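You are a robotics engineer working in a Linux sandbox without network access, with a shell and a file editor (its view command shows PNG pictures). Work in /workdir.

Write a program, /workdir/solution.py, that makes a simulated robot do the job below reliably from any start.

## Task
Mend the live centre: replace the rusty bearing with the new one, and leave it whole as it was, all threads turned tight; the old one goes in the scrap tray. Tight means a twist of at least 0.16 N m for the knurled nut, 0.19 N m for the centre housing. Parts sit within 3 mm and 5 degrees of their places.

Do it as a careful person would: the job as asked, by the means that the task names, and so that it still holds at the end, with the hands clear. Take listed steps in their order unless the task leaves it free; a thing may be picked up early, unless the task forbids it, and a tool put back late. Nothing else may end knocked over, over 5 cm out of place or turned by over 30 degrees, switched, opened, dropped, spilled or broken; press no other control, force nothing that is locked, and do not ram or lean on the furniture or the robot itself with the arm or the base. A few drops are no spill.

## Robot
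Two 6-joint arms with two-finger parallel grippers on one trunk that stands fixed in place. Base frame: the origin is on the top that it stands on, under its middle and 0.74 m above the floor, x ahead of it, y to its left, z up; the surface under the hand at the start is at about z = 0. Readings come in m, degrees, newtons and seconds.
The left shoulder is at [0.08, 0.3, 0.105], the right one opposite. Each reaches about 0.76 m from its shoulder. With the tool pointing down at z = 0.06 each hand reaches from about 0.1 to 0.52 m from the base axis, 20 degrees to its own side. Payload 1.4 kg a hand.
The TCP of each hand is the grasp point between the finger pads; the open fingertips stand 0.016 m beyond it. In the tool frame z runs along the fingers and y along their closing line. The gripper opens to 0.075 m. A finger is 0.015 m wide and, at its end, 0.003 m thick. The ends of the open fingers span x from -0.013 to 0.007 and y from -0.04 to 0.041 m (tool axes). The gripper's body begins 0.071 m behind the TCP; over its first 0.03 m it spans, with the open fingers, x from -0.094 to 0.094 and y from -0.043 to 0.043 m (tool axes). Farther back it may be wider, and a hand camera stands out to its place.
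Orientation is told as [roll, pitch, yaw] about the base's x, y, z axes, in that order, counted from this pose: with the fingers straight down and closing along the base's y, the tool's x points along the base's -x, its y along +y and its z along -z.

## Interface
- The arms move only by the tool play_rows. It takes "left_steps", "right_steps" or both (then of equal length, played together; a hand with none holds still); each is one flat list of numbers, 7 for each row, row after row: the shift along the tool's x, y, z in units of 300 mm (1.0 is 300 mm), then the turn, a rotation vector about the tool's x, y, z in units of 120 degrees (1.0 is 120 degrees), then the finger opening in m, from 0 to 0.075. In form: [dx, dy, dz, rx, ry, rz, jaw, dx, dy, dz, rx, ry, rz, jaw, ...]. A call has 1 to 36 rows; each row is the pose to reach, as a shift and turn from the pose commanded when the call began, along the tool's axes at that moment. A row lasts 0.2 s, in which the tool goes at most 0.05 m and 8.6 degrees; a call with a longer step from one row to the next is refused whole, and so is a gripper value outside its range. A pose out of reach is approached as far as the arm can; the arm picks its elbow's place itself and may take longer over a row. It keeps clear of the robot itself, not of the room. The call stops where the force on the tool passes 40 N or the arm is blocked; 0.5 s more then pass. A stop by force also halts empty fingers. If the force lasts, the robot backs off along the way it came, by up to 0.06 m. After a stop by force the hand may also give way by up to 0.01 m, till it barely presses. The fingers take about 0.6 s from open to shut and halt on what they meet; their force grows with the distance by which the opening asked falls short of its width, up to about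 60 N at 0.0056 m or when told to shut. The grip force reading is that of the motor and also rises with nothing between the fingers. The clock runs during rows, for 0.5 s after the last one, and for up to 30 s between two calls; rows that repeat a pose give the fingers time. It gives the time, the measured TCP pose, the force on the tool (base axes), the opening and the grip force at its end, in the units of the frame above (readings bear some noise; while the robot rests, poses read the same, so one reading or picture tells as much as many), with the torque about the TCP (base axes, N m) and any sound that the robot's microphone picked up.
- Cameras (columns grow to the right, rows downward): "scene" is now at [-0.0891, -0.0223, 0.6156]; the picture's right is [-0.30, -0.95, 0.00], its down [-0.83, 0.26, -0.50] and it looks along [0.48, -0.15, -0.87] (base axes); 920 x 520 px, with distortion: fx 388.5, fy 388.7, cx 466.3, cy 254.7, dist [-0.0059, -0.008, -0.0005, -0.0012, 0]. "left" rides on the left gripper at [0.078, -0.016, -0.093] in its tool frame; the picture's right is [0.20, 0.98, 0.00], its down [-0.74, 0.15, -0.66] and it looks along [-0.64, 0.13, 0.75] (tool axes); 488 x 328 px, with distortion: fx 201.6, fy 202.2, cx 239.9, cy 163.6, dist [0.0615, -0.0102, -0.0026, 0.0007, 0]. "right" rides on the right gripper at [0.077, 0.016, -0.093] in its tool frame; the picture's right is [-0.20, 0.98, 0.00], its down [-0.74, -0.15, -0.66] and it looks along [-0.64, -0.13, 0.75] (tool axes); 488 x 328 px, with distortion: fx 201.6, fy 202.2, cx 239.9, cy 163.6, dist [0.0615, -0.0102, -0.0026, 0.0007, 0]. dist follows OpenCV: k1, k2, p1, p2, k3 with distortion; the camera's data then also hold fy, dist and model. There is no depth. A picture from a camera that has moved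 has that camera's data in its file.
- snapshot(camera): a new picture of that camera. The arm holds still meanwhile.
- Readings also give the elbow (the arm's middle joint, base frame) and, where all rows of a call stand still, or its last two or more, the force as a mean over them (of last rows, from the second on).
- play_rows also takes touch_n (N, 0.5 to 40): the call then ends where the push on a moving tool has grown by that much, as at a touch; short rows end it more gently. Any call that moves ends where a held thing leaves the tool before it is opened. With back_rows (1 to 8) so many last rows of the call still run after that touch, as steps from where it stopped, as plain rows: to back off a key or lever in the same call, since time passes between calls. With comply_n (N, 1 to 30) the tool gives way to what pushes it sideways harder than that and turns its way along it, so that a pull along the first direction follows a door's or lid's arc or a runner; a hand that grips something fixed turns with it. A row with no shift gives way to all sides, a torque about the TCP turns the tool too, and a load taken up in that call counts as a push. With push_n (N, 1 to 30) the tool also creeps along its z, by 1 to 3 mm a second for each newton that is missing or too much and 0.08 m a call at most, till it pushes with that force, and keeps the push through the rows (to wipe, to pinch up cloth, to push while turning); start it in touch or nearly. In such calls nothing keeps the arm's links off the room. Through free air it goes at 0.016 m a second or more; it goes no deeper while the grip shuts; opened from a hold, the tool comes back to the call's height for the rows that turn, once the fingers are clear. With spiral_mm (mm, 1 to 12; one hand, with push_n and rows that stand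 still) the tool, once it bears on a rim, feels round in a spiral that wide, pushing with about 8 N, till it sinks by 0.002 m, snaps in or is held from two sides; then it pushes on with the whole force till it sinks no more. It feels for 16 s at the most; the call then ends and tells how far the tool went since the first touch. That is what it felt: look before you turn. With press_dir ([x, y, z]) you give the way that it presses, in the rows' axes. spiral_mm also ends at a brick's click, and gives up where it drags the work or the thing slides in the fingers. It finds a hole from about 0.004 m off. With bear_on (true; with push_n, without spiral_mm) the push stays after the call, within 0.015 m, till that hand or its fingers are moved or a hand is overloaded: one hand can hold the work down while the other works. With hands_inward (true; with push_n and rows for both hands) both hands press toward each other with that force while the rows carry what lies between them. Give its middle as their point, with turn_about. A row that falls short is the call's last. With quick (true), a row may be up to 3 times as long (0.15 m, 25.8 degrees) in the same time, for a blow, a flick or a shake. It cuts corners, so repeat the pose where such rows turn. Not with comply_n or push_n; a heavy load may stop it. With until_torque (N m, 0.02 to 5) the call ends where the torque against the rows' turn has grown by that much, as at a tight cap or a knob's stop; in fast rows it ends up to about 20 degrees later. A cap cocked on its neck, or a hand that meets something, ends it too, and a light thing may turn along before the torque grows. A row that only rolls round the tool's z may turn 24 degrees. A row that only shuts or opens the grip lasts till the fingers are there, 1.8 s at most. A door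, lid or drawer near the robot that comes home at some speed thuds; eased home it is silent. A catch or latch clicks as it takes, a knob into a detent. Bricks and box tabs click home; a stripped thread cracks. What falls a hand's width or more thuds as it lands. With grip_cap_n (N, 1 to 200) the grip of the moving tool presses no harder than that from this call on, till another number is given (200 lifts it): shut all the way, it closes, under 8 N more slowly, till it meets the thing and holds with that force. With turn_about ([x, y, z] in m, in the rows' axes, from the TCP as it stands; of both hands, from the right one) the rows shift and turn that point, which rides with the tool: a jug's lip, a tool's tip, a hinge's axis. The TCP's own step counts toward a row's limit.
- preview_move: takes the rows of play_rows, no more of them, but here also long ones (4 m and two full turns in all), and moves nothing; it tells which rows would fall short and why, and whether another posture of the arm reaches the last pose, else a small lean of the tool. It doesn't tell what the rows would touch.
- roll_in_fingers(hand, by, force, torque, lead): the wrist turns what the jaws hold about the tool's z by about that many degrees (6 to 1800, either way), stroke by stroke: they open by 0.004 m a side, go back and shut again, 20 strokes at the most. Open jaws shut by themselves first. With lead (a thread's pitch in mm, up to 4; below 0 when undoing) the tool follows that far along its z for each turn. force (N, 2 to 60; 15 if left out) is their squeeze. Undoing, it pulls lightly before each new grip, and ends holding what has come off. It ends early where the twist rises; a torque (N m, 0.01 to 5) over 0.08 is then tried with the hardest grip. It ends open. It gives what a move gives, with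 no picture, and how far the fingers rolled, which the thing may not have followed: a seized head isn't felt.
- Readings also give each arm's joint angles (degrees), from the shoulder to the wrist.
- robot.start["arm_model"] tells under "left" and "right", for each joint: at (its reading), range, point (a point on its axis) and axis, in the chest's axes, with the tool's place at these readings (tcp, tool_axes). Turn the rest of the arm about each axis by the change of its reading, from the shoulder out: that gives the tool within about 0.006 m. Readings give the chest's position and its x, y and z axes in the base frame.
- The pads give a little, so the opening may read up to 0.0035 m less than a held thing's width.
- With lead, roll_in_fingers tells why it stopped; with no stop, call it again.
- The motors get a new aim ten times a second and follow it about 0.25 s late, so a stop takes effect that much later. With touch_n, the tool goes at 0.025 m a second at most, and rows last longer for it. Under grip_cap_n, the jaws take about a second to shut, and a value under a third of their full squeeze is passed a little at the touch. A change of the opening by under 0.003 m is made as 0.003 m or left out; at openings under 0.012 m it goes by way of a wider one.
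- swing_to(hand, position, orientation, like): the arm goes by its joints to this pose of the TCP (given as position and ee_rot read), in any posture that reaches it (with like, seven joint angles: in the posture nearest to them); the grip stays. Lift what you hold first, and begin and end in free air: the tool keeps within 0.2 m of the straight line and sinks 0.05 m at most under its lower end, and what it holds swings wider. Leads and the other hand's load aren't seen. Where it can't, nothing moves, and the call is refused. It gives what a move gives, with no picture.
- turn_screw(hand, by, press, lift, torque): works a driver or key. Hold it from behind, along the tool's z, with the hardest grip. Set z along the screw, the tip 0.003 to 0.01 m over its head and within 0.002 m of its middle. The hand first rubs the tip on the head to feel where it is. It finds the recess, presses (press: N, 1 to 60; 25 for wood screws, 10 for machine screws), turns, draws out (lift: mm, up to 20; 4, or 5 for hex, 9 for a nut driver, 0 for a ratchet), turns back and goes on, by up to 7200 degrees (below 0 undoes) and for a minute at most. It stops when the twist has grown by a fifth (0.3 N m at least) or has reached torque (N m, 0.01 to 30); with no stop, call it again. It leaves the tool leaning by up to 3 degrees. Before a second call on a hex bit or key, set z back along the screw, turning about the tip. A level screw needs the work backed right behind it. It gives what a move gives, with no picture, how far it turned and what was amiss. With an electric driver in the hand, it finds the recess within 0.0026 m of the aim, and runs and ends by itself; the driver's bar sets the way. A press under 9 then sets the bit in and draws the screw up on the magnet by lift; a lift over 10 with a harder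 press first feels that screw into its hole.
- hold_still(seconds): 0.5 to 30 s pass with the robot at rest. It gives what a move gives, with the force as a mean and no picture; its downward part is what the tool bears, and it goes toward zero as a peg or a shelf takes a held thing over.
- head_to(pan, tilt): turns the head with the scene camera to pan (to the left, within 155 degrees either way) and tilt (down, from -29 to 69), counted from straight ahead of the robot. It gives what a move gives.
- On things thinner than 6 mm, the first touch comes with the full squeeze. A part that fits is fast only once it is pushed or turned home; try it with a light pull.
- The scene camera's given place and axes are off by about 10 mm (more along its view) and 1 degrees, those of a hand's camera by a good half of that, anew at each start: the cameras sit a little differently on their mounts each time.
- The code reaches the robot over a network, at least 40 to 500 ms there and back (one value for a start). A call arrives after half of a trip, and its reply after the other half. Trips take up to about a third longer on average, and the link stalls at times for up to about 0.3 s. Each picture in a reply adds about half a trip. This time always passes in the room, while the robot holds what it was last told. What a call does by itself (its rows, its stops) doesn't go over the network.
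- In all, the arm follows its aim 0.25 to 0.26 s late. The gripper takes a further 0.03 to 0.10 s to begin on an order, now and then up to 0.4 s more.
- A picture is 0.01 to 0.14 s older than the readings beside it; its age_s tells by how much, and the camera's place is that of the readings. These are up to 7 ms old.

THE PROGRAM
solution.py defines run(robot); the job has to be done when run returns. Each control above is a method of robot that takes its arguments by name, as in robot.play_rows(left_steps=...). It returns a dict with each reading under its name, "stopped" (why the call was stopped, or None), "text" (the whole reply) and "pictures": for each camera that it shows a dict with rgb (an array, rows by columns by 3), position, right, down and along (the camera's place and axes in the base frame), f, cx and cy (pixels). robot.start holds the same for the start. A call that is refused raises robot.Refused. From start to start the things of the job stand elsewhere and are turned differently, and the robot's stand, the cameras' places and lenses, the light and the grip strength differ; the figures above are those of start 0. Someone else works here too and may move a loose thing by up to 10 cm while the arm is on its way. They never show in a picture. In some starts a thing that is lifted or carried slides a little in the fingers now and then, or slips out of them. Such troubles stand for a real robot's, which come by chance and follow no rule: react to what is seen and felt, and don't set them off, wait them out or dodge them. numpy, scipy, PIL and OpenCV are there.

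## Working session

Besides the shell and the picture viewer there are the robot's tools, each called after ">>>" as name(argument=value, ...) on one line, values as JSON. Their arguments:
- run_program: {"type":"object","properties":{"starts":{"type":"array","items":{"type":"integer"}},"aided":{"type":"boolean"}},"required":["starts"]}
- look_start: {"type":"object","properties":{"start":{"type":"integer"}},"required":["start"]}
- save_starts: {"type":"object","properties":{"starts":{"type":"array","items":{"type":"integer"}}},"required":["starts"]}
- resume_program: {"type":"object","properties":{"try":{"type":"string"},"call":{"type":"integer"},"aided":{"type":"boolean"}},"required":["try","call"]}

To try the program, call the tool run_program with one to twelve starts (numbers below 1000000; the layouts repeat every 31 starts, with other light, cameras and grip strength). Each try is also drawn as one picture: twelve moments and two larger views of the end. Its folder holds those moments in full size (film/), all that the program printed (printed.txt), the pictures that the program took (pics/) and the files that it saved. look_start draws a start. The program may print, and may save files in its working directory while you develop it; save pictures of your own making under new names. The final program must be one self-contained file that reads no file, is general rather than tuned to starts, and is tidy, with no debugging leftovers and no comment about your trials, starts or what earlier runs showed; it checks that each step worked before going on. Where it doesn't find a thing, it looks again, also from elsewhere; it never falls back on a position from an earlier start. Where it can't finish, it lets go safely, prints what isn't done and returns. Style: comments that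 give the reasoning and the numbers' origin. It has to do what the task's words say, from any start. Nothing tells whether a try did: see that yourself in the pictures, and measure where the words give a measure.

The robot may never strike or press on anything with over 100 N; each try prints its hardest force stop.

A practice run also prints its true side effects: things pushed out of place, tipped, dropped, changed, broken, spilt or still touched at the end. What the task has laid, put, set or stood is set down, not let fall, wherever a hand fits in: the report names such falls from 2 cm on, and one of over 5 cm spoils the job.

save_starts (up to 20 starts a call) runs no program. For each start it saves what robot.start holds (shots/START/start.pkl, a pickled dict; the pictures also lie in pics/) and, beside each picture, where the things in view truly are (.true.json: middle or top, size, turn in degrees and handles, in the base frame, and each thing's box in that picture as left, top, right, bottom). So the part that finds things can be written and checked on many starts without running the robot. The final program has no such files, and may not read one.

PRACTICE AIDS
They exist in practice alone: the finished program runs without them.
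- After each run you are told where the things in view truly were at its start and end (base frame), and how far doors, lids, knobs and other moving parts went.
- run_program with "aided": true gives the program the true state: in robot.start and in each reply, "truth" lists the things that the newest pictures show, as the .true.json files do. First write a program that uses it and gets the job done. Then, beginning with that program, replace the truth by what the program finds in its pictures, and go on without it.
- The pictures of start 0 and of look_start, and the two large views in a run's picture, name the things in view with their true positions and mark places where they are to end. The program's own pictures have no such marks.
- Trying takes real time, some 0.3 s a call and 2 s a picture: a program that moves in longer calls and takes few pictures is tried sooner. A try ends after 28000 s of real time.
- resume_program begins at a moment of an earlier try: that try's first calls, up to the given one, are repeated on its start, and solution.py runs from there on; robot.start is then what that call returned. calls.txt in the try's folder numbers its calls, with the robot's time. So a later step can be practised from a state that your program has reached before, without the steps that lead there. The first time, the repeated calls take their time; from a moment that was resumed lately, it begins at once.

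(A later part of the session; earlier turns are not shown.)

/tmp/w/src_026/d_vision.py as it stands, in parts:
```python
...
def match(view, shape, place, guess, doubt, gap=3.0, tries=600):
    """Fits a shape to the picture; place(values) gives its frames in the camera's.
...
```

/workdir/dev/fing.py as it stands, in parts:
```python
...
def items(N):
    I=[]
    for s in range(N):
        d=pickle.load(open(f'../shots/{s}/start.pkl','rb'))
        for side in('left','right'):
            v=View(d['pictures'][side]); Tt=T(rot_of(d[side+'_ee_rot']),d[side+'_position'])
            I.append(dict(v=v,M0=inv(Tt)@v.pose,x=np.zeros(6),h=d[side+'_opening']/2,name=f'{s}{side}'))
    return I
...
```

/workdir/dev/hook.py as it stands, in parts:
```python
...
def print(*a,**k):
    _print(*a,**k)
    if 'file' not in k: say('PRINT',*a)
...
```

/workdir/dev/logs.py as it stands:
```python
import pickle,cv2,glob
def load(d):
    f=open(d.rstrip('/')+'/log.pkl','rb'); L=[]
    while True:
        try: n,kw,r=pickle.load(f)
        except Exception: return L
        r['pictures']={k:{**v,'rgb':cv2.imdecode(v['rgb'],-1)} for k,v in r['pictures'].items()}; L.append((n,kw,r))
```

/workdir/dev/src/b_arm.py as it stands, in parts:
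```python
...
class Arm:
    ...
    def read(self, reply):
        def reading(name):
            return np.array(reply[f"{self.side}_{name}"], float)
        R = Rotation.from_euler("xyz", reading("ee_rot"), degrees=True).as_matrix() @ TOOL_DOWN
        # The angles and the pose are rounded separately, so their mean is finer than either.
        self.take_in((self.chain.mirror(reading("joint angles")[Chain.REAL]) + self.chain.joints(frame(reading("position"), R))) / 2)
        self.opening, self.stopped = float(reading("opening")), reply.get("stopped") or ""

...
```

View /tmp/a.png

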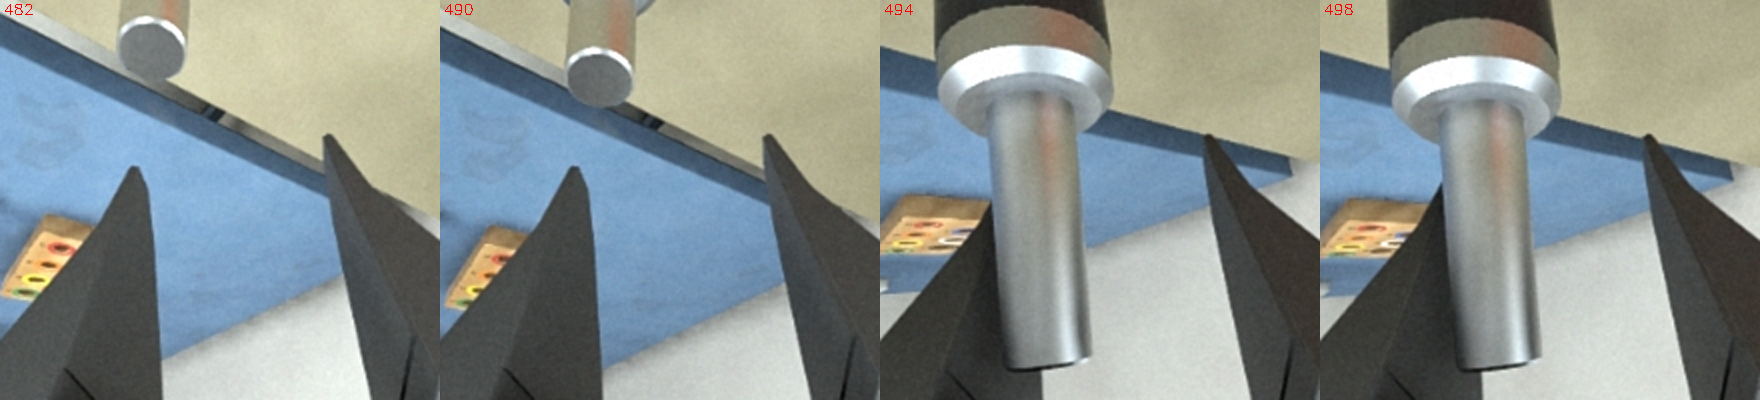

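```bash
cd /workdir; sed -n 80,112p runs/029_start25/out.txt | cut -c1-220; echo; sed -n 238,278p runs/029_start25/out.txt | cut -c1-220
```

```text
=== centre housing: park
  housing spot [ 0.39 -0.48  0.  ] 0.1115201131105423 0.07
  stance yaw_rel 0 tilt 34 room 112
    #40 t=86.4 play_ r n=15 p=[407.6, -366.3, 253.5] e=[1.4, -34.2, -31.9] F=[4.2, 0.7, -2.3] Tz=-0.04 o=0.0224 g=51.7 
        T centre housing [0.406, -0.366, 0.214] tilt 0 z [0.136, 0.293]
    #41 t=88.2 play_ r n=6 p=[387.8, -480.3, 172.1] e=[0.8, -35.1, -26.3] F=[-0.1, 1.0, -3.8] Tz=-0.07 o=0.0224 g=52.5 
        T centre housing [0.386, -0.477, 0.132] tilt 1 z [0.053, 0.21]
    #42 snapshot right
  held centre housing [0.92: o0.92 c0.87 t0.85] [0.0007, 0.0002, 0.0008, -0.0019, -0.0215, -0.0] tint [-1.22 -0.04 -0.03]
  grasp [64.23  0.23 96.12] level at 33.2
  held est-true mm [ 2.82 -5.38  5.46] tilt est 1.4 true 1
    #43 t=90.1 play_ r n=5 p=[391.5, -478.2, 124.0] e=[0.5, -33.9, -26.1] F=[-0.3, -1.7, -4.1] Tz=0.06 o=0.0224 g=51.7 
        T centre housing [0.388, -0.476, 0.084] tilt 2 z [0.005, 0.163]
    #44 t=91.7 play_ r n=5 p=[400.3, -483.2, 120.0] e=[0.3, -36.8, -26.0] F=[-1.1, -1.2, 4.0] Tz=0.04 o=0.0224 g=52.0 
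        T centre housing [0.396, -0.48, 0.08] tilt 8 z [-0.001, 0.162]
  touch: over 8.1 depth 5 side [10.2 -5.6]
PRINT Centre housing: it came down on something; trying again.
=== centre housing: park
    #45 snapshot right
  held centre housing [0.90: o0.90 c0.85 t0.90] [-0.0141, 0.0001, 0.0013, -0.0018, 0.1269, 0.0] tint [-1.19 -0.09 -0.03]
  grasp [76.11  0.12 87.44] level at 41.7
  held est-true mm [ 3.19 -5.68  5.94] tilt est 5.3 true 8
    #46 t=93.3 play_ r n=4 p=[404.7, -484.7, 166.5] e=[0.4, -39.4, -26.2] F=[-0.9, 0.6, -8.2] Tz=0.05 o=0.0224 g=52.1 
        T centre housing [0.401, -0.483, 0.125] tilt 5 z [0.044, 0.206]
  housing spot [ 0.13 -0.58  0.  ] 0.05293136245012284 0.06984467589855194
  stance yaw_rel 5 tilt 42 room 53
    #47 t=95.7 play_ r n=7 p=[260.5, -574.3, 177.4] e=[-0.5, -42.3, -48.0] F=[2.0, -3.0, -5.0] Tz=-0.07 o=0.0224 g=51.6 
        T centre housing [0.259, -0.571, 0.135] tilt 3 z [0.055, 0.214]
    #48 t=97.5 play_ r n=6 p=[134.8, -586.3, 179.8] e=[-0.9, -43.9, -66.5] F=[2.1, -1.4, -4.4] Tz=-0.07 o=0.0224 g=51.6 
        T centre housing [0.134, -0.583, 0.136] tilt 1 z [0.057, 0.215]
    #49 snapshot right
        T white plug gauge [0.14, -0.97, 0.036] tilt 0 z [0.0, 0.072]
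        T orange plug gauge [0.08, -1.0, 0.036] tilt 0 z [0.0, 0.072]

=== centre housing: park
  housing spot [ 0.13 -0.58  0.  ] 0.05293419367074967 0.06984467589855194
  stance yaw_rel 5 tilt 35 room 53
    #102 t=183.7 play_ r n=18 p=[247.3, -513.8, 190.9] e=[-0.1, -36.0, -38.2] F=[0.6, 1.1, -5.0] Tz=0.08 o=0.0224 g=52.1 
        T centre housing [0.243, -0.51, 0.148] tilt 1 z [0.069, 0.226]
    #103 t=185.5 play_ r n=6 p=[134.2, -586.9, 176.3] e=[-0.4, -36.2, -67.5] F=[0.7, 1.2, -5.5] Tz=0.05 o=0.0224 g=52.1 
        T centre housing [0.132, -0.58, 0.131] tilt 1 z [0.052, 0.21]
    #104 snapshot right
  held centre housing [0.92: o0.92 c0.82 t0.83] [0.0022, -0.0005, 0.0005, -0.0018, -0.0372, -0.0] tint [-1.16 -0.06 -0.04]
  grasp [66.15 -0.53 97.22] level at 32.6
  held est-true mm [ 2.54 -6.27  6.03] tilt est 2.5 true 1
    #105 t=187.3 play_ r n=5 p=[136.9, -588.0, 129.4] e=[0.2, -33.8, -67.7] F=[-1.0, -0.1, -4.4] Tz=0.06 o=0.0224 g=52.4 
        T centre housing [0.133, -0.58, 0.084] tilt 2 z [0.005, 0.164]
    #106 t=188.9 play_ r n=5 p=[140.1, -601.9, 125.1] e=[-0.7, -37.5, -67.0] F=[-0.5, -0.1, 5.0] Tz=-0.06 o=0.0224 g=51.4 
        T centre housing [0.136, -0.591, 0.081] tilt 9 z [-0.002, 0.163]
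  touch: over 8.6 depth 5 side [  3.41 -14.58]
PRINT Centre housing: it came down on something; trying again.
=== centre housing: park
    #107 snapshot right
  held centre housing [0.90: o0.90 c0.84 t0.88] [-0.0179, -0.0003, 0.0012, -0.0016, 0.1498, 0.0] tint [-1.12 -0.11 -0.04]
  grasp [82.28 -0.3  85.19] level at 43.3
  held est-true mm [ 2.1  -6.08  4.58] tilt est 6.7 true 9
    #108 t=190.7 play_ r n=4 p=[141.5, -609.4, 162.6] e=[0.0, -38.8, -67.8] F=[-0.9, 3.7, -8.8] Tz=0.01 o=0.0224 g=52.2 
        T centre housing [0.138, -0.598, 0.117] tilt 9 z [0.035, 0.199]
  housing spot [ 0.16 -0.61  0.  ] 0.08125227844715119 0.07
  stance yaw_rel 25 tilt 43 room 81
    #109 t=192.5 play_ r n=5 p=[167.2, -620.7, 185.3] e=[-2.4, -46.0, -42.2] F=[1.1, 3.5, -10.1] Tz=-0.03 o=0.0224 g=52.0 
        T centre housing [0.165, -0.615, 0.137] tilt 2 z [0.058, 0.216]
    #110 snapshot right
  held centre housing [0.24: o0.24 c0.64 t0.80] [-0.0037, -0.0001, 0.0008, 0.0016, 0.0095, -0.0] tint [-1.14 -0.18 -0.06]
  held centre housing [0.74: o0.74 c0.82 t0.77] [-0.0017, -0.0004, -0.0019, -0.0024, 0.0459, 0.0] tint [-1.13 -0.18 -0.07]
  grasp [84.83 -0.72 85.36] level at 46.0
  held est-true mm [ 4.14 -8.05  4.51] tilt est 1.7 true 2
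    #111 t=194.6 play_ r n=5 p=[163.1, -612.5, 138.5] e=[-2.4, -48.3, -41.9] F=[1.8, -3.2, -3.7] Tz=-0.03 o=0.0224 g=51.9 
        T centre housing [0.162, -0.607, 0.09] tilt 1 z [0.011, 0.168]
    #112 t=196.2 play_ r n=5 p=[164.6, -617.9, 126.3] e=[-3.2, -49.3, -40.9] F=[-0.6, 2.2, 1.8] Tz=-0.01 o=0.0224 g=51.7 
        T centre housing [0.164, -0.612, 0.079] tilt 1 z [0.0, 0.157]
  touch: over 5.6 depth 5 side [ 3.23 -4.99]
    #113 t=197.6 play_ r n=3 p=[165.4, -617.0, 127.3] e=[-2.0, -49.4, -42.0] F=[0.6, 3.2, -2.3] Tz=0.0 o=0.0574 g=0.1 
        T centre housing [0.162, -0.611, 0.078] tilt 0 z [0.0, 0.156]
    #114 t=199.2 play_ r n=5 p=[168.1, -616.1, 198.1] e=[-2.1, -49.6, -41.7] F=[-0.3, 1.2, -2.5] Tz=0.07 o=0.0574 g=0.1 
```

```bash
cd /workdir; for s in 9 14 5 22 12; do echo == $s; awk '/housing spot/{c=16} c>0{print; c--}' runs/029_start$s/out.txt | grep "housing spot\|touch\|T centre\|grasp\|est-true" | cut -c1-140; done
```

```text
== 9
  housing spot [ 0.16 -0.54  0.  ] 0.04871757611641313 0.07
        T centre housing [0.271, -0.454, 0.159] tilt 1 z [0.08, 0.237]
        T centre housing [0.162, -0.536, 0.139] tilt 1 z [0.06, 0.217]
  grasp [65.73  0.08 98.62] level at 33.4
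  held est-true mm [ 3.85 -6.44  3.41] tilt est 2.8 true 1
        T centre housing [0.162, -0.536, 0.086] tilt 2 z [0.007, 0.165]
  housing spot [ 0.16 -0.54  0.  ] 0.04886380230194044 0.07
        T centre housing [0.27, -0.453, 0.156] tilt 1 z [0.078, 0.235]
        T centre housing [0.162, -0.535, 0.136] tilt 1 z [0.057, 0.214]
  grasp [67.09  0.25 99.33] level at 33.3
  held est-true mm [ 3.88 -7.02  3.05] tilt est 2.9 true 1
        T centre housing [0.163, -0.539, 0.088] tilt 2 z [0.009, 0.167]
        T centre housing [0.165, -0.54, 0.078] tilt 0 z [0.0, 0.156]
== 14
  housing spot [0.22 0.44 0.  ] 0.04885884501875033 0.07
        T centre housing [0.228, 0.371, 0.182] tilt 1 z [0.104, 0.261]
        T centre housing [0.224, 0.431, 0.135] tilt 0 z [0.056, 0.213]
  grasp [65.2   0.2  97.66] level at 33.2
  held est-true mm [1.83 5.14 2.28] tilt est 1.2 true 0
        T centre housing [0.223, 0.432, 0.092] tilt 0 z [0.014, 0.17]
        T centre housing [0.224, 0.435, 0.079] tilt 3 z [0.0, 0.158]
  touch: over 3.1 depth 5 side [0.65 4.62]
  housing spot [0.22 0.44 0.  ] 0.04914905826726439 0.07
        T centre housing [0.287, 0.392, 0.213] tilt 2 z [0.134, 0.292]
        T centre housing [0.222, 0.431, 0.138] tilt 2 z [0.059, 0.216]
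  grasp [63.81 -0.13 98.6 ] level at 32.1
  held est-true mm [1.67 5.57 3.01] tilt est 3.2 true 2
        T centre housing [0.223, 0.433, 0.088] tilt 1 z [0.009, 0.166]
        T centre housing [0.222, 0.432, 0.078] tilt 1 z [0.0, 0.157]
  touch: over 3.2 depth 5 side [-2.1   0.95]
== 5
  housing spot [ 0.39 -0.52  0.  ] 0.06806485682725906 0.07
        T centre housing [0.394, -0.478, 0.223] tilt 0 z [0.144, 0.301]
        T centre housing [0.386, -0.523, 0.136] tilt 0 z [0.057, 0.214]
  grasp [69.37  0.49 98.61] level at 34.8
  held est-true mm [ 4.   -3.37  4.54] tilt est 1.6 true 0
        T centre housing [0.387, -0.523, 0.087] tilt 2 z [0.008, 0.166]
        T centre housing [0.391, -0.526, 0.078] tilt 1 z [0.0, 0.157]
  touch: over 4.1 depth 5 side [ 3.54 -3.69]
  housing spot [ 0.39 -0.52  0.  ] 0.0676840129494667 0.07
        T centre housing [0.391, -0.485, 0.229] tilt 2 z [0.15, 0.308]
        T centre housing [0.386, -0.525, 0.137] tilt 2 z [0.058, 0.216]
  grasp [67.2  -0.57 98.95] level at 34.0
  held est-true mm [ 3.67 -4.17  4.85] tilt est 2.3 true 2
        T centre housing [0.388, -0.523, 0.089] tilt 2 z [0.01, 0.168]
        T centre housing [0.391, -0.526, 0.079] tilt 2 z [0.0, 0.158]
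  touch: over 5.0 depth 5 side [ 4.17 -4.79]
  housing spot [ 0.37 -0.55  0.  ] 0.0974425539970398 0.05662017226219177
== 22
  housing spot [0.13 0.6  0.  ] 0.09736978512558377 0.07
        T centre housing [0.192, 0.492, 0.175] tilt 1 z [0.097, 0.253]
        T centre housing [0.138, 0.597, 0.137] tilt 1 z [0.058, 0.215]
  grasp [68.94  0.35 96.16] level at 34.9
  held est-true mm [-1.3   5.96  2.33] tilt est 1.7 true 1
        T centre housing [0.136, 0.595, 0.085] tilt 2 z [0.006, 0.164]
        T centre housing [0.137, 0.595, 0.078] tilt 0 z [0.0, 0.156]
  touch: over 3.4 depth 5 side [0.22 1.2 ]
  housing spot [0.13 0.6  0.  ] 0.09743336776311877 0.07
        T centre housing [0.17, 0.565, 0.223] tilt 2 z [0.145, 0.302]
        T centre housing [0.137, 0.592, 0.137] tilt 2 z [0.058, 0.217]
  grasp [66.59 -0.62 98.08] level at 32.7
  held est-true mm [-1.25  5.79  3.12] tilt est 4.2 true 2
        T centre housing [0.136, 0.596, 0.086] tilt 2 z [0.007, 0.165]
        T centre housing [0.136, 0.594, 0.078] tilt 1 z [0.0, 0.157]
  touch: over 4.0 depth 5 side [-0.42  0.47]
== 12
  housing spot [ 0.39 -0.49  0.  ] 0.11340952074527741 0.07
        T centre housing [0.304, -0.395, 0.199] tilt 0 z [0.121, 0.277]
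        T centre housing [0.385, -0.492, 0.136] tilt 0 z [0.058, 0.215]
  grasp [66.76  0.52 97.31] level at 33.5
  held est-true mm [ 5.08 -4.23  2.1 ] tilt est 1.8 true 0
        T centre housing [0.384, -0.491, 0.088] tilt 2 z [0.009, 0.167]
        T centre housing [0.388, -0.493, 0.08] tilt 7 z [-0.001, 0.162]
  touch: over 4.4 depth 5 side [ 5.2  -3.16]
  housing spot [ 0.39 -0.49  0.  ] 0.11345558023452759 0.07
        T centre housing [0.353, -0.373, 0.183] tilt 2 z [0.104, 0.262]
        T centre housing [0.384, -0.495, 0.139] tilt 3 z [0.06, 0.219]
  grasp [67.44 -0.97 99.29] level at 32.9
  held est-true mm [ 4.33 -5.24  2.65] tilt est 3.1 true 3
        T centre housing [0.382, -0.493, 0.089] tilt 2 z [0.01, 0.168]
        T centre housing [0.387, -0.494, 0.079] tilt 3 z [0.0, 0.158]
  touch: over 3.0 depth 5 side [ 1.37 -4.08]
```

```bash
cd /workdir; cat > /tmp/w/sh.py <<'E'
import re,sys,glob,numpy as np
np.set_printoptions(precision=1,suppress=True,linewidth=200)
def nums(s): return np.array([float(x) for x in re.findall(r'-?\d+\.?\d*(?:e-?\d+)?',s)])
for d in sys.argv[1:]:
    L=open(d+'/out.txt').read().split('\n')
    fx=[l for l in L[:30] if l.startswith('  fixture [') and 'shift' not in l][-1]
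    fx=nums(fx.split('] [')[1])[:2]
    tr=nums([l for l in L if 'T knurled nut' in l or 'T centre housing' in l][0].split('[')[1])[:2]
    print(d,'fixture est-true',(fx-tr)*1000)
    M={}
    for l in L:
        m=re.match(r'  mounted (.*?) \[(\d\.\d+):.* off \[(.*?)\]',l)
        if m and float(m[2])>0.5: M.setdefault(m[1],[]).append(np.r_[nums(m[3]),float(m[2])*100])
    for k,v in M.items(): print('    mounted',k,len(v),'median',np.median(v,0),'first',v[0],'sd',np.std(v,0))
    H={}; name=None
    for i,l in enumerate(L):
        m=re.match(r'  held (.*?) \[\d',l)
        if m: name=m[1]
        if l.startswith('  held est-true') and 'plumb' in L[i-1]:
            H.setdefault(name,[]).append(nums(l.split('[')[1].split(']')[0])-np.r_[(fx-tr)*1000,0])
    for k,v in H.items(): print('    held-true-fix',k,len(v),np.median(v,0),'sd',np.std(v,0))
E
python3 /tmp/w/sh.py runs/029_start{9,14,5,25,22,12}
```

```text
runs/029_start9 fixture est-true [0.1 0.4]
    mounted centre housing 4 median [ 1.2  0.7  1.7 64. ] first [ 0.1 -0.8  0.9 58. ] sd [0.6 0.7 0.4 5.1]
    mounted knurled nut 4 median [ 1.3  0.3 -0.8 82. ] first [ 1.5  0.8 -1.  82. ] sd [1.5 0.5 0.3 1.3]
    held-true-fix est-true mm 2 [2.3 1.1 3.9] sd [0.6 0.  0.5]
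    held-true-fix knurled nut 1 [ 1.4  1.  -1.1] sd [0. 0. 0.]
runs/029_start14 fixture est-true [ 0.7 -0.1]
    mounted centre housing 4 median [ 0.6  0.2  2.5 75.5] first [ 0.   0.7  1.2 72. ] sd [0.4 0.4 0.6 1.6]
    mounted knurled nut 1 median [ 1.4 -0.9 -0.6 82. ] first [ 1.4 -0.9 -0.6 82. ] sd [0. 0. 0. 0.]
    held-true-fix est-true mm 2 [2.5 0.9 3.8] sd [0.  0.1 0.2]
runs/029_start5 fixture est-true [ 0.5 -0.3]
    mounted centre housing 35 median [-0.4 -0.5 -1.4 81. ] first [ 1.3  0.1 -4.1 65. ] sd [1.  0.6 2.2 9.3]
    mounted knurled nut 16 median [ 0.8 -0.1 -0.3 82. ] first [ 0.8 -0.1 -0.1 76. ] sd [0.1 0.1 0.4 3.5]
    mounted green seal 4 median [-1.8 -0.9  2.3 86.5] first [-1.6 -1.2  2.5 79. ] sd [0.2 0.1 0.3 5.4]
    held-true-fix est-true mm 6 [ 0.8 -0.2  1.3] sd [0.5 0.8 1.8]
    held-true-fix knurled nut 4 [ 1.4  0.1 -0.2] sd [0.4 0.1 0.1]
    held-true-fix green seal 3 [ 0.5 -0.3  0.4] sd [0.2 0.2 0.3]
    held-true-fix centre housing 8 [-0.2 -0.9  1.9] sd [0.5 0.8 0.3]
runs/029_start25 fixture est-true [ 0.9 -0.3]
    mounted centre housing 4 median [ 1.1  0.4  2.3 75.5] first [ 0.2 -0.8  0.9 69. ] sd [0.4 0.5 0.7 5.5]
    mounted knurled nut 16 median [ 0.7  0.2 -0.3 82. ] first [ 0.9  0.1 -0.1 79. ] sd [0.3 0.1 0.4 3.3]
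    mounted green seal 5 median [-0.4 -1.6  1.8 85. ] first [-0.1 -1.6  1.8 85. ] sd [0.3 0.2 0.2 5.8]
    held-true-fix est-true mm 5 [0.7 0.9 0.7] sd [0.4 0.4 1.5]
    held-true-fix knurled nut 7 [ 0.8  1.3 -0.8] sd [0.3 0.4 0.4]
    held-true-fix green seal 1 [ 0.9  1.  -0.3] sd [0. 0. 0.]
    held-true-fix centre housing 1 [ 5.2 -1.8 -3.8] sd [0. 0. 0.]
runs/029_start22 fixture est-true [0.3 0.2]
    mounted centre housing 4 median [-0.5  0.3  1.3 74.5] first [-0.8  0.7  1.3 74. ] sd [0.2 0.3 0.1 1.5]
    mounted knurled nut 2 median [-2.1  1.3  1.2 70. ] first [-5.   2.6  2.7 61. ] sd [2.9 1.3 1.5 9. ]
    mounted green seal 4 median [-1.5  1.   2.5 80.5] first [-1.4  0.8  2.4 82. ] sd [0.1 0.2 0.2 4.4]
    held-true-fix centre housing 2 [-0.9  0.6  3.1] sd [0.4 0.3 0.1]
    held-true-fix knurled nut 80 [ 1.9 -0.1 -0.5] sd [0.6 0.8 0.5]
    held-true-fix est-true mm 12 [1.5 0.2 0.2] sd [1.  0.5 1.1]
    held-true-fix green seal 3 [-0.4 -0.1 -0.3] sd [0.7 0.5 1.9]
runs/029_start12 fixture est-true [ 0.6 -0.2]
    mounted centre housing 6 median [-0.9 -1.2  1.4 80. ] first [-1.1 -1.4  0.9 78. ] sd [0.3 0.3 0.7 4.3]
    mounted knurled nut 16 median [ 0.3 -0.4  0.  83.5] first [ 0.3 -0.3  0.1 85. ] sd [0.2 0.2 0.3 2.1]
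    mounted green seal 5 median [-1.9 -2.1  2.6 85. ] first [-1.6 -1.7  2.5 94. ] sd [0.2 0.3 0.3 5.2]
    held-true-fix centre housing 4 [-0.3 -1.3  3.3] sd [1.1 0.2 0.5]
    held-true-fix knurled nut 5 [ 0.9 -0.9 -0.5] sd [0.2 0.4 0.3]
    held-true-fix green seal 4 [ 0.3 -1.1  0.5] sd [0.8 0.4 0.2]
```

```bash
cd /workdir; cat dev/ed.py; cat dev/dry.py; cat dev/build.py
```

```text
def sub(f,a,b):
    p='/workdir/dev/src/'+f; s=open(p).read(); assert s.count(a)==1,(f,a,s.count(a)); open(p,'w').write(s.replace(a,b))
def between(f,a,b,new):
    p='/workdir/dev/src/'+f; s=open(p).read(); assert s.count(a)==1,(f,a,s.count(a)); i=s.index(a); j=s.index(b,i) if b else len(s); open(p,'w').write(s[:i]+new+s[j:])
"""Kinematic dry run of the whole job: python3 dev/dry.py [-v] starts..."""
import sys,glob,pickle,json,time,builtins,traceback; sys.path[:0]=['/workdir/dev','/workdir/dev/src']
from logs import load
V='-v' in sys.argv; 
builtins.say=(lambda *a:print(*a)) if V else (lambda *a:None); builtins.keep_view=lambda *a:None; builtins.tint_of=lambda *a:''; builtins.check_held=lambda a:None
import g_job,b_arm
from g_job import *
np.set_printoptions(precision=3,suppress=True,linewidth=200)
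class Robot:
    class Refused(Exception): pass
    def __init__(s,k):
        d=sorted(glob.glob(f'/workdir/runs/017_start{k}')+glob.glob(f'/workdir/runs/019_start{k}')+glob.glob(f'/workdir/runs/020_start{k}')+glob.glob(f'/workdir/runs/02[3-9]_start{k}'))
        for x in d[::-1]:
            L=load(x); P=[l[2] for l in L if l[0]=='snapshot' and 'scene' in l[2]['pictures']]
            if P: break
        s.start=L[0][2]; s.pic=P[0]; s.k=k
    def head_to(s,**k): pass
    def snapshot(s,**k): return s.pic
class FV:
    layers=np.ones((2,2,4))
    def project(s,p): return p
    def sample(s,im,p): return np.ones(len(p))
J=[None]; S={}
def follow(arm,q,jaw=None,rest=0,load=None,**o):
    job=J[0]; poses=arm.placed(q,arm.error)[:,:3,3]; n=len(q)
    if 'until_torque' in o and J[0].now.turned<0: arm.stopped='torque'; return False
    dense=np.vstack([np.linspace(a,b,5)[1:] for a,b in zip([arm.q,*q],q)])
    near=[p for p in job.parts if p.spot is not None and norm(poses[:,:2]-p.spot[:2]).min()<0.01]
    w=near+(['shaft'] if norm(poses[:,:2]-job.fixture[:2]).max()<0.04 else [])+(['tray'] if job.tray is not None and norm(poses[:,:2]-job.tray[:2]).max()<0.03 else [])
    bl=job.blocks(arm,w); c,r=body(arm,dense); D=distances(c,bl)-r[:,None]; k=np.unravel_index(D.argmin(),D.shape)
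    sc=self_clearance(arm,dense).min(); lim=np.minimum(dense-arm.chain.limits[0],arm.chain.limits[1]-dense).min(0)
    who=[f.name for f in traceback.extract_stack() if f.filename.endswith(('g_job.py','f_bench.py'))][2:] or ['stow']
    S['rows']+=n+rest+4; S['calls']+=1
    if D.min()<0.006 or sc<0.001 or lim.min()<1.5: S['warn'].append(f"{S['step']} {'/'.join(who)} room {D.min()*1000:.0f} (start {D[0].min()*1000:.0f}) ball {k[1]} block {k[2]} self {sc*1000:.0f} lim j{lim.argmin()+1} {lim.min():.1f}")
    if job.housing.spot is not None and job.housing not in w: S['hous']=min(S['hous'],(distances(c,job.housing.blocks(job.housing.spot))-r[:,None]).min())
    arm.q=q[-1]; arm.aim=arm.q; arm.way=np.zeros(6); arm.miss=np.zeros(6)
    if jaw is not None: arm.jaw=float(np.ravel(jaw)[-1])
    if load is not None: arm.load=load
    return True
Arm.steer=follow; Arm.has=lambda s,p:s.jaw==0
def touch(s,pose,beyond=0): s.line(pose,step=0.008,rest=1); return 0.0
Arm.touch_down=touch
class Dry(Job):
    def look(s,arm): S['looks']+=1; return FV()
    def sight_fixture(s,arm): arm.calibrated=True; return s.look(arm)
    def sight_held(s,*a): return True
    def sight_mounted(s,part,view): return np.zeros(3)
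    def watch(s): pass
    def is_bare(s,*a): return True
    def sight_loose(s,arm,part): s.look(arm); return True
    def spy_tray(s,view): return True if isinstance(view,FV) else Job.spy_tray(s,view)
    def map_table(s):
        Job.map_table(s)
        if s.robot.k==0: s.tray=np.array([0.15,-0.49,0,92])
    def start_thread(s,*a): return True
    def stroke(s,part,first,last,*a,**k):
        s.now=part; t=part.turned; r=Job.stroke(s,part,first,last,*a,**k)
        if r: part.turned=0
        return r
    def swing(s,part):
        r=Job.swing(s,part); S['swing'][part.name[:3]]=tuple(map(int,r)); return r
    def carry(s,part,put):
        S['step']=f'{part.name}:{put.__name__}'; return Job.carry(s,part,put)
    def recover(s): raise RuntimeError('recover')
    def set_down(s,arm,part,spot,*a):
        S['spots'].append((part.name[:3],arm.side[0],*(spot[:2]*1000).round().astype(int).tolist())); Job.set_down(s,arm,part,spot,*a)
if __name__=='__main__':
  for k in [int(a) for a in sys.argv[1:] if a!='-v'] or range(31):
    S.update(rows=0,calls=0,looks=0,warn=[],step='',swing={},hous=9,spots=[]); t=time.time()
    job=J[0]=Dry(Robot(k)); g_job.print=(lambda *a: print('   ',*a) if 'is tight' not in a[0] else None)
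    try: job.mend(); res='ok'
    except Exception as e: res=f"FAIL {S['step']} {e} "+' '.join(f'{f.name}:{f.lineno}' for f in traceback.extract_tb((e.__context__ or e).__traceback__))
    print(k,job.arm and job.arm.side,res,f"t~{S['rows']*0.2:.0f} calls {S['calls']} looks {S['looks']} cpu {time.time()-t:.0f} swing {S['swing']} hous {S['hous']*1000:.0f} {[x for x in S['spots'] if x[0] in('cen','new','rus')]}")
    if V: print(S['spots'])
    for w in S['warn'][:(99 if V else 4)]: print('      ',w)
"""build.py final | dev [extra.py]: joins dev/src/*.py into solution.py"""
import sys,glob,re
mode=sys.argv[1]; out=''
for f in sorted(glob.glob('/workdir/dev/src/[a-z]_*.py')):
    s=open(f).read(); s=re.sub(r'^from [a-z]_\w+ import \*\n','',s,flags=re.M)
    if mode=='final': s=re.sub(r'^.*#DEV\n','',s,flags=re.M)
    out+=s
if mode!='final':
    for f in sys.argv[2:]: out+='\n\n'+open(f).read()
    out+='\n\n'+open('/workdir/dev/hook.py').read()
open('/workdir/solution.py','w').write(out); compile(out,'solution.py','exec'); print(len(out.splitlines()),'lines')
```

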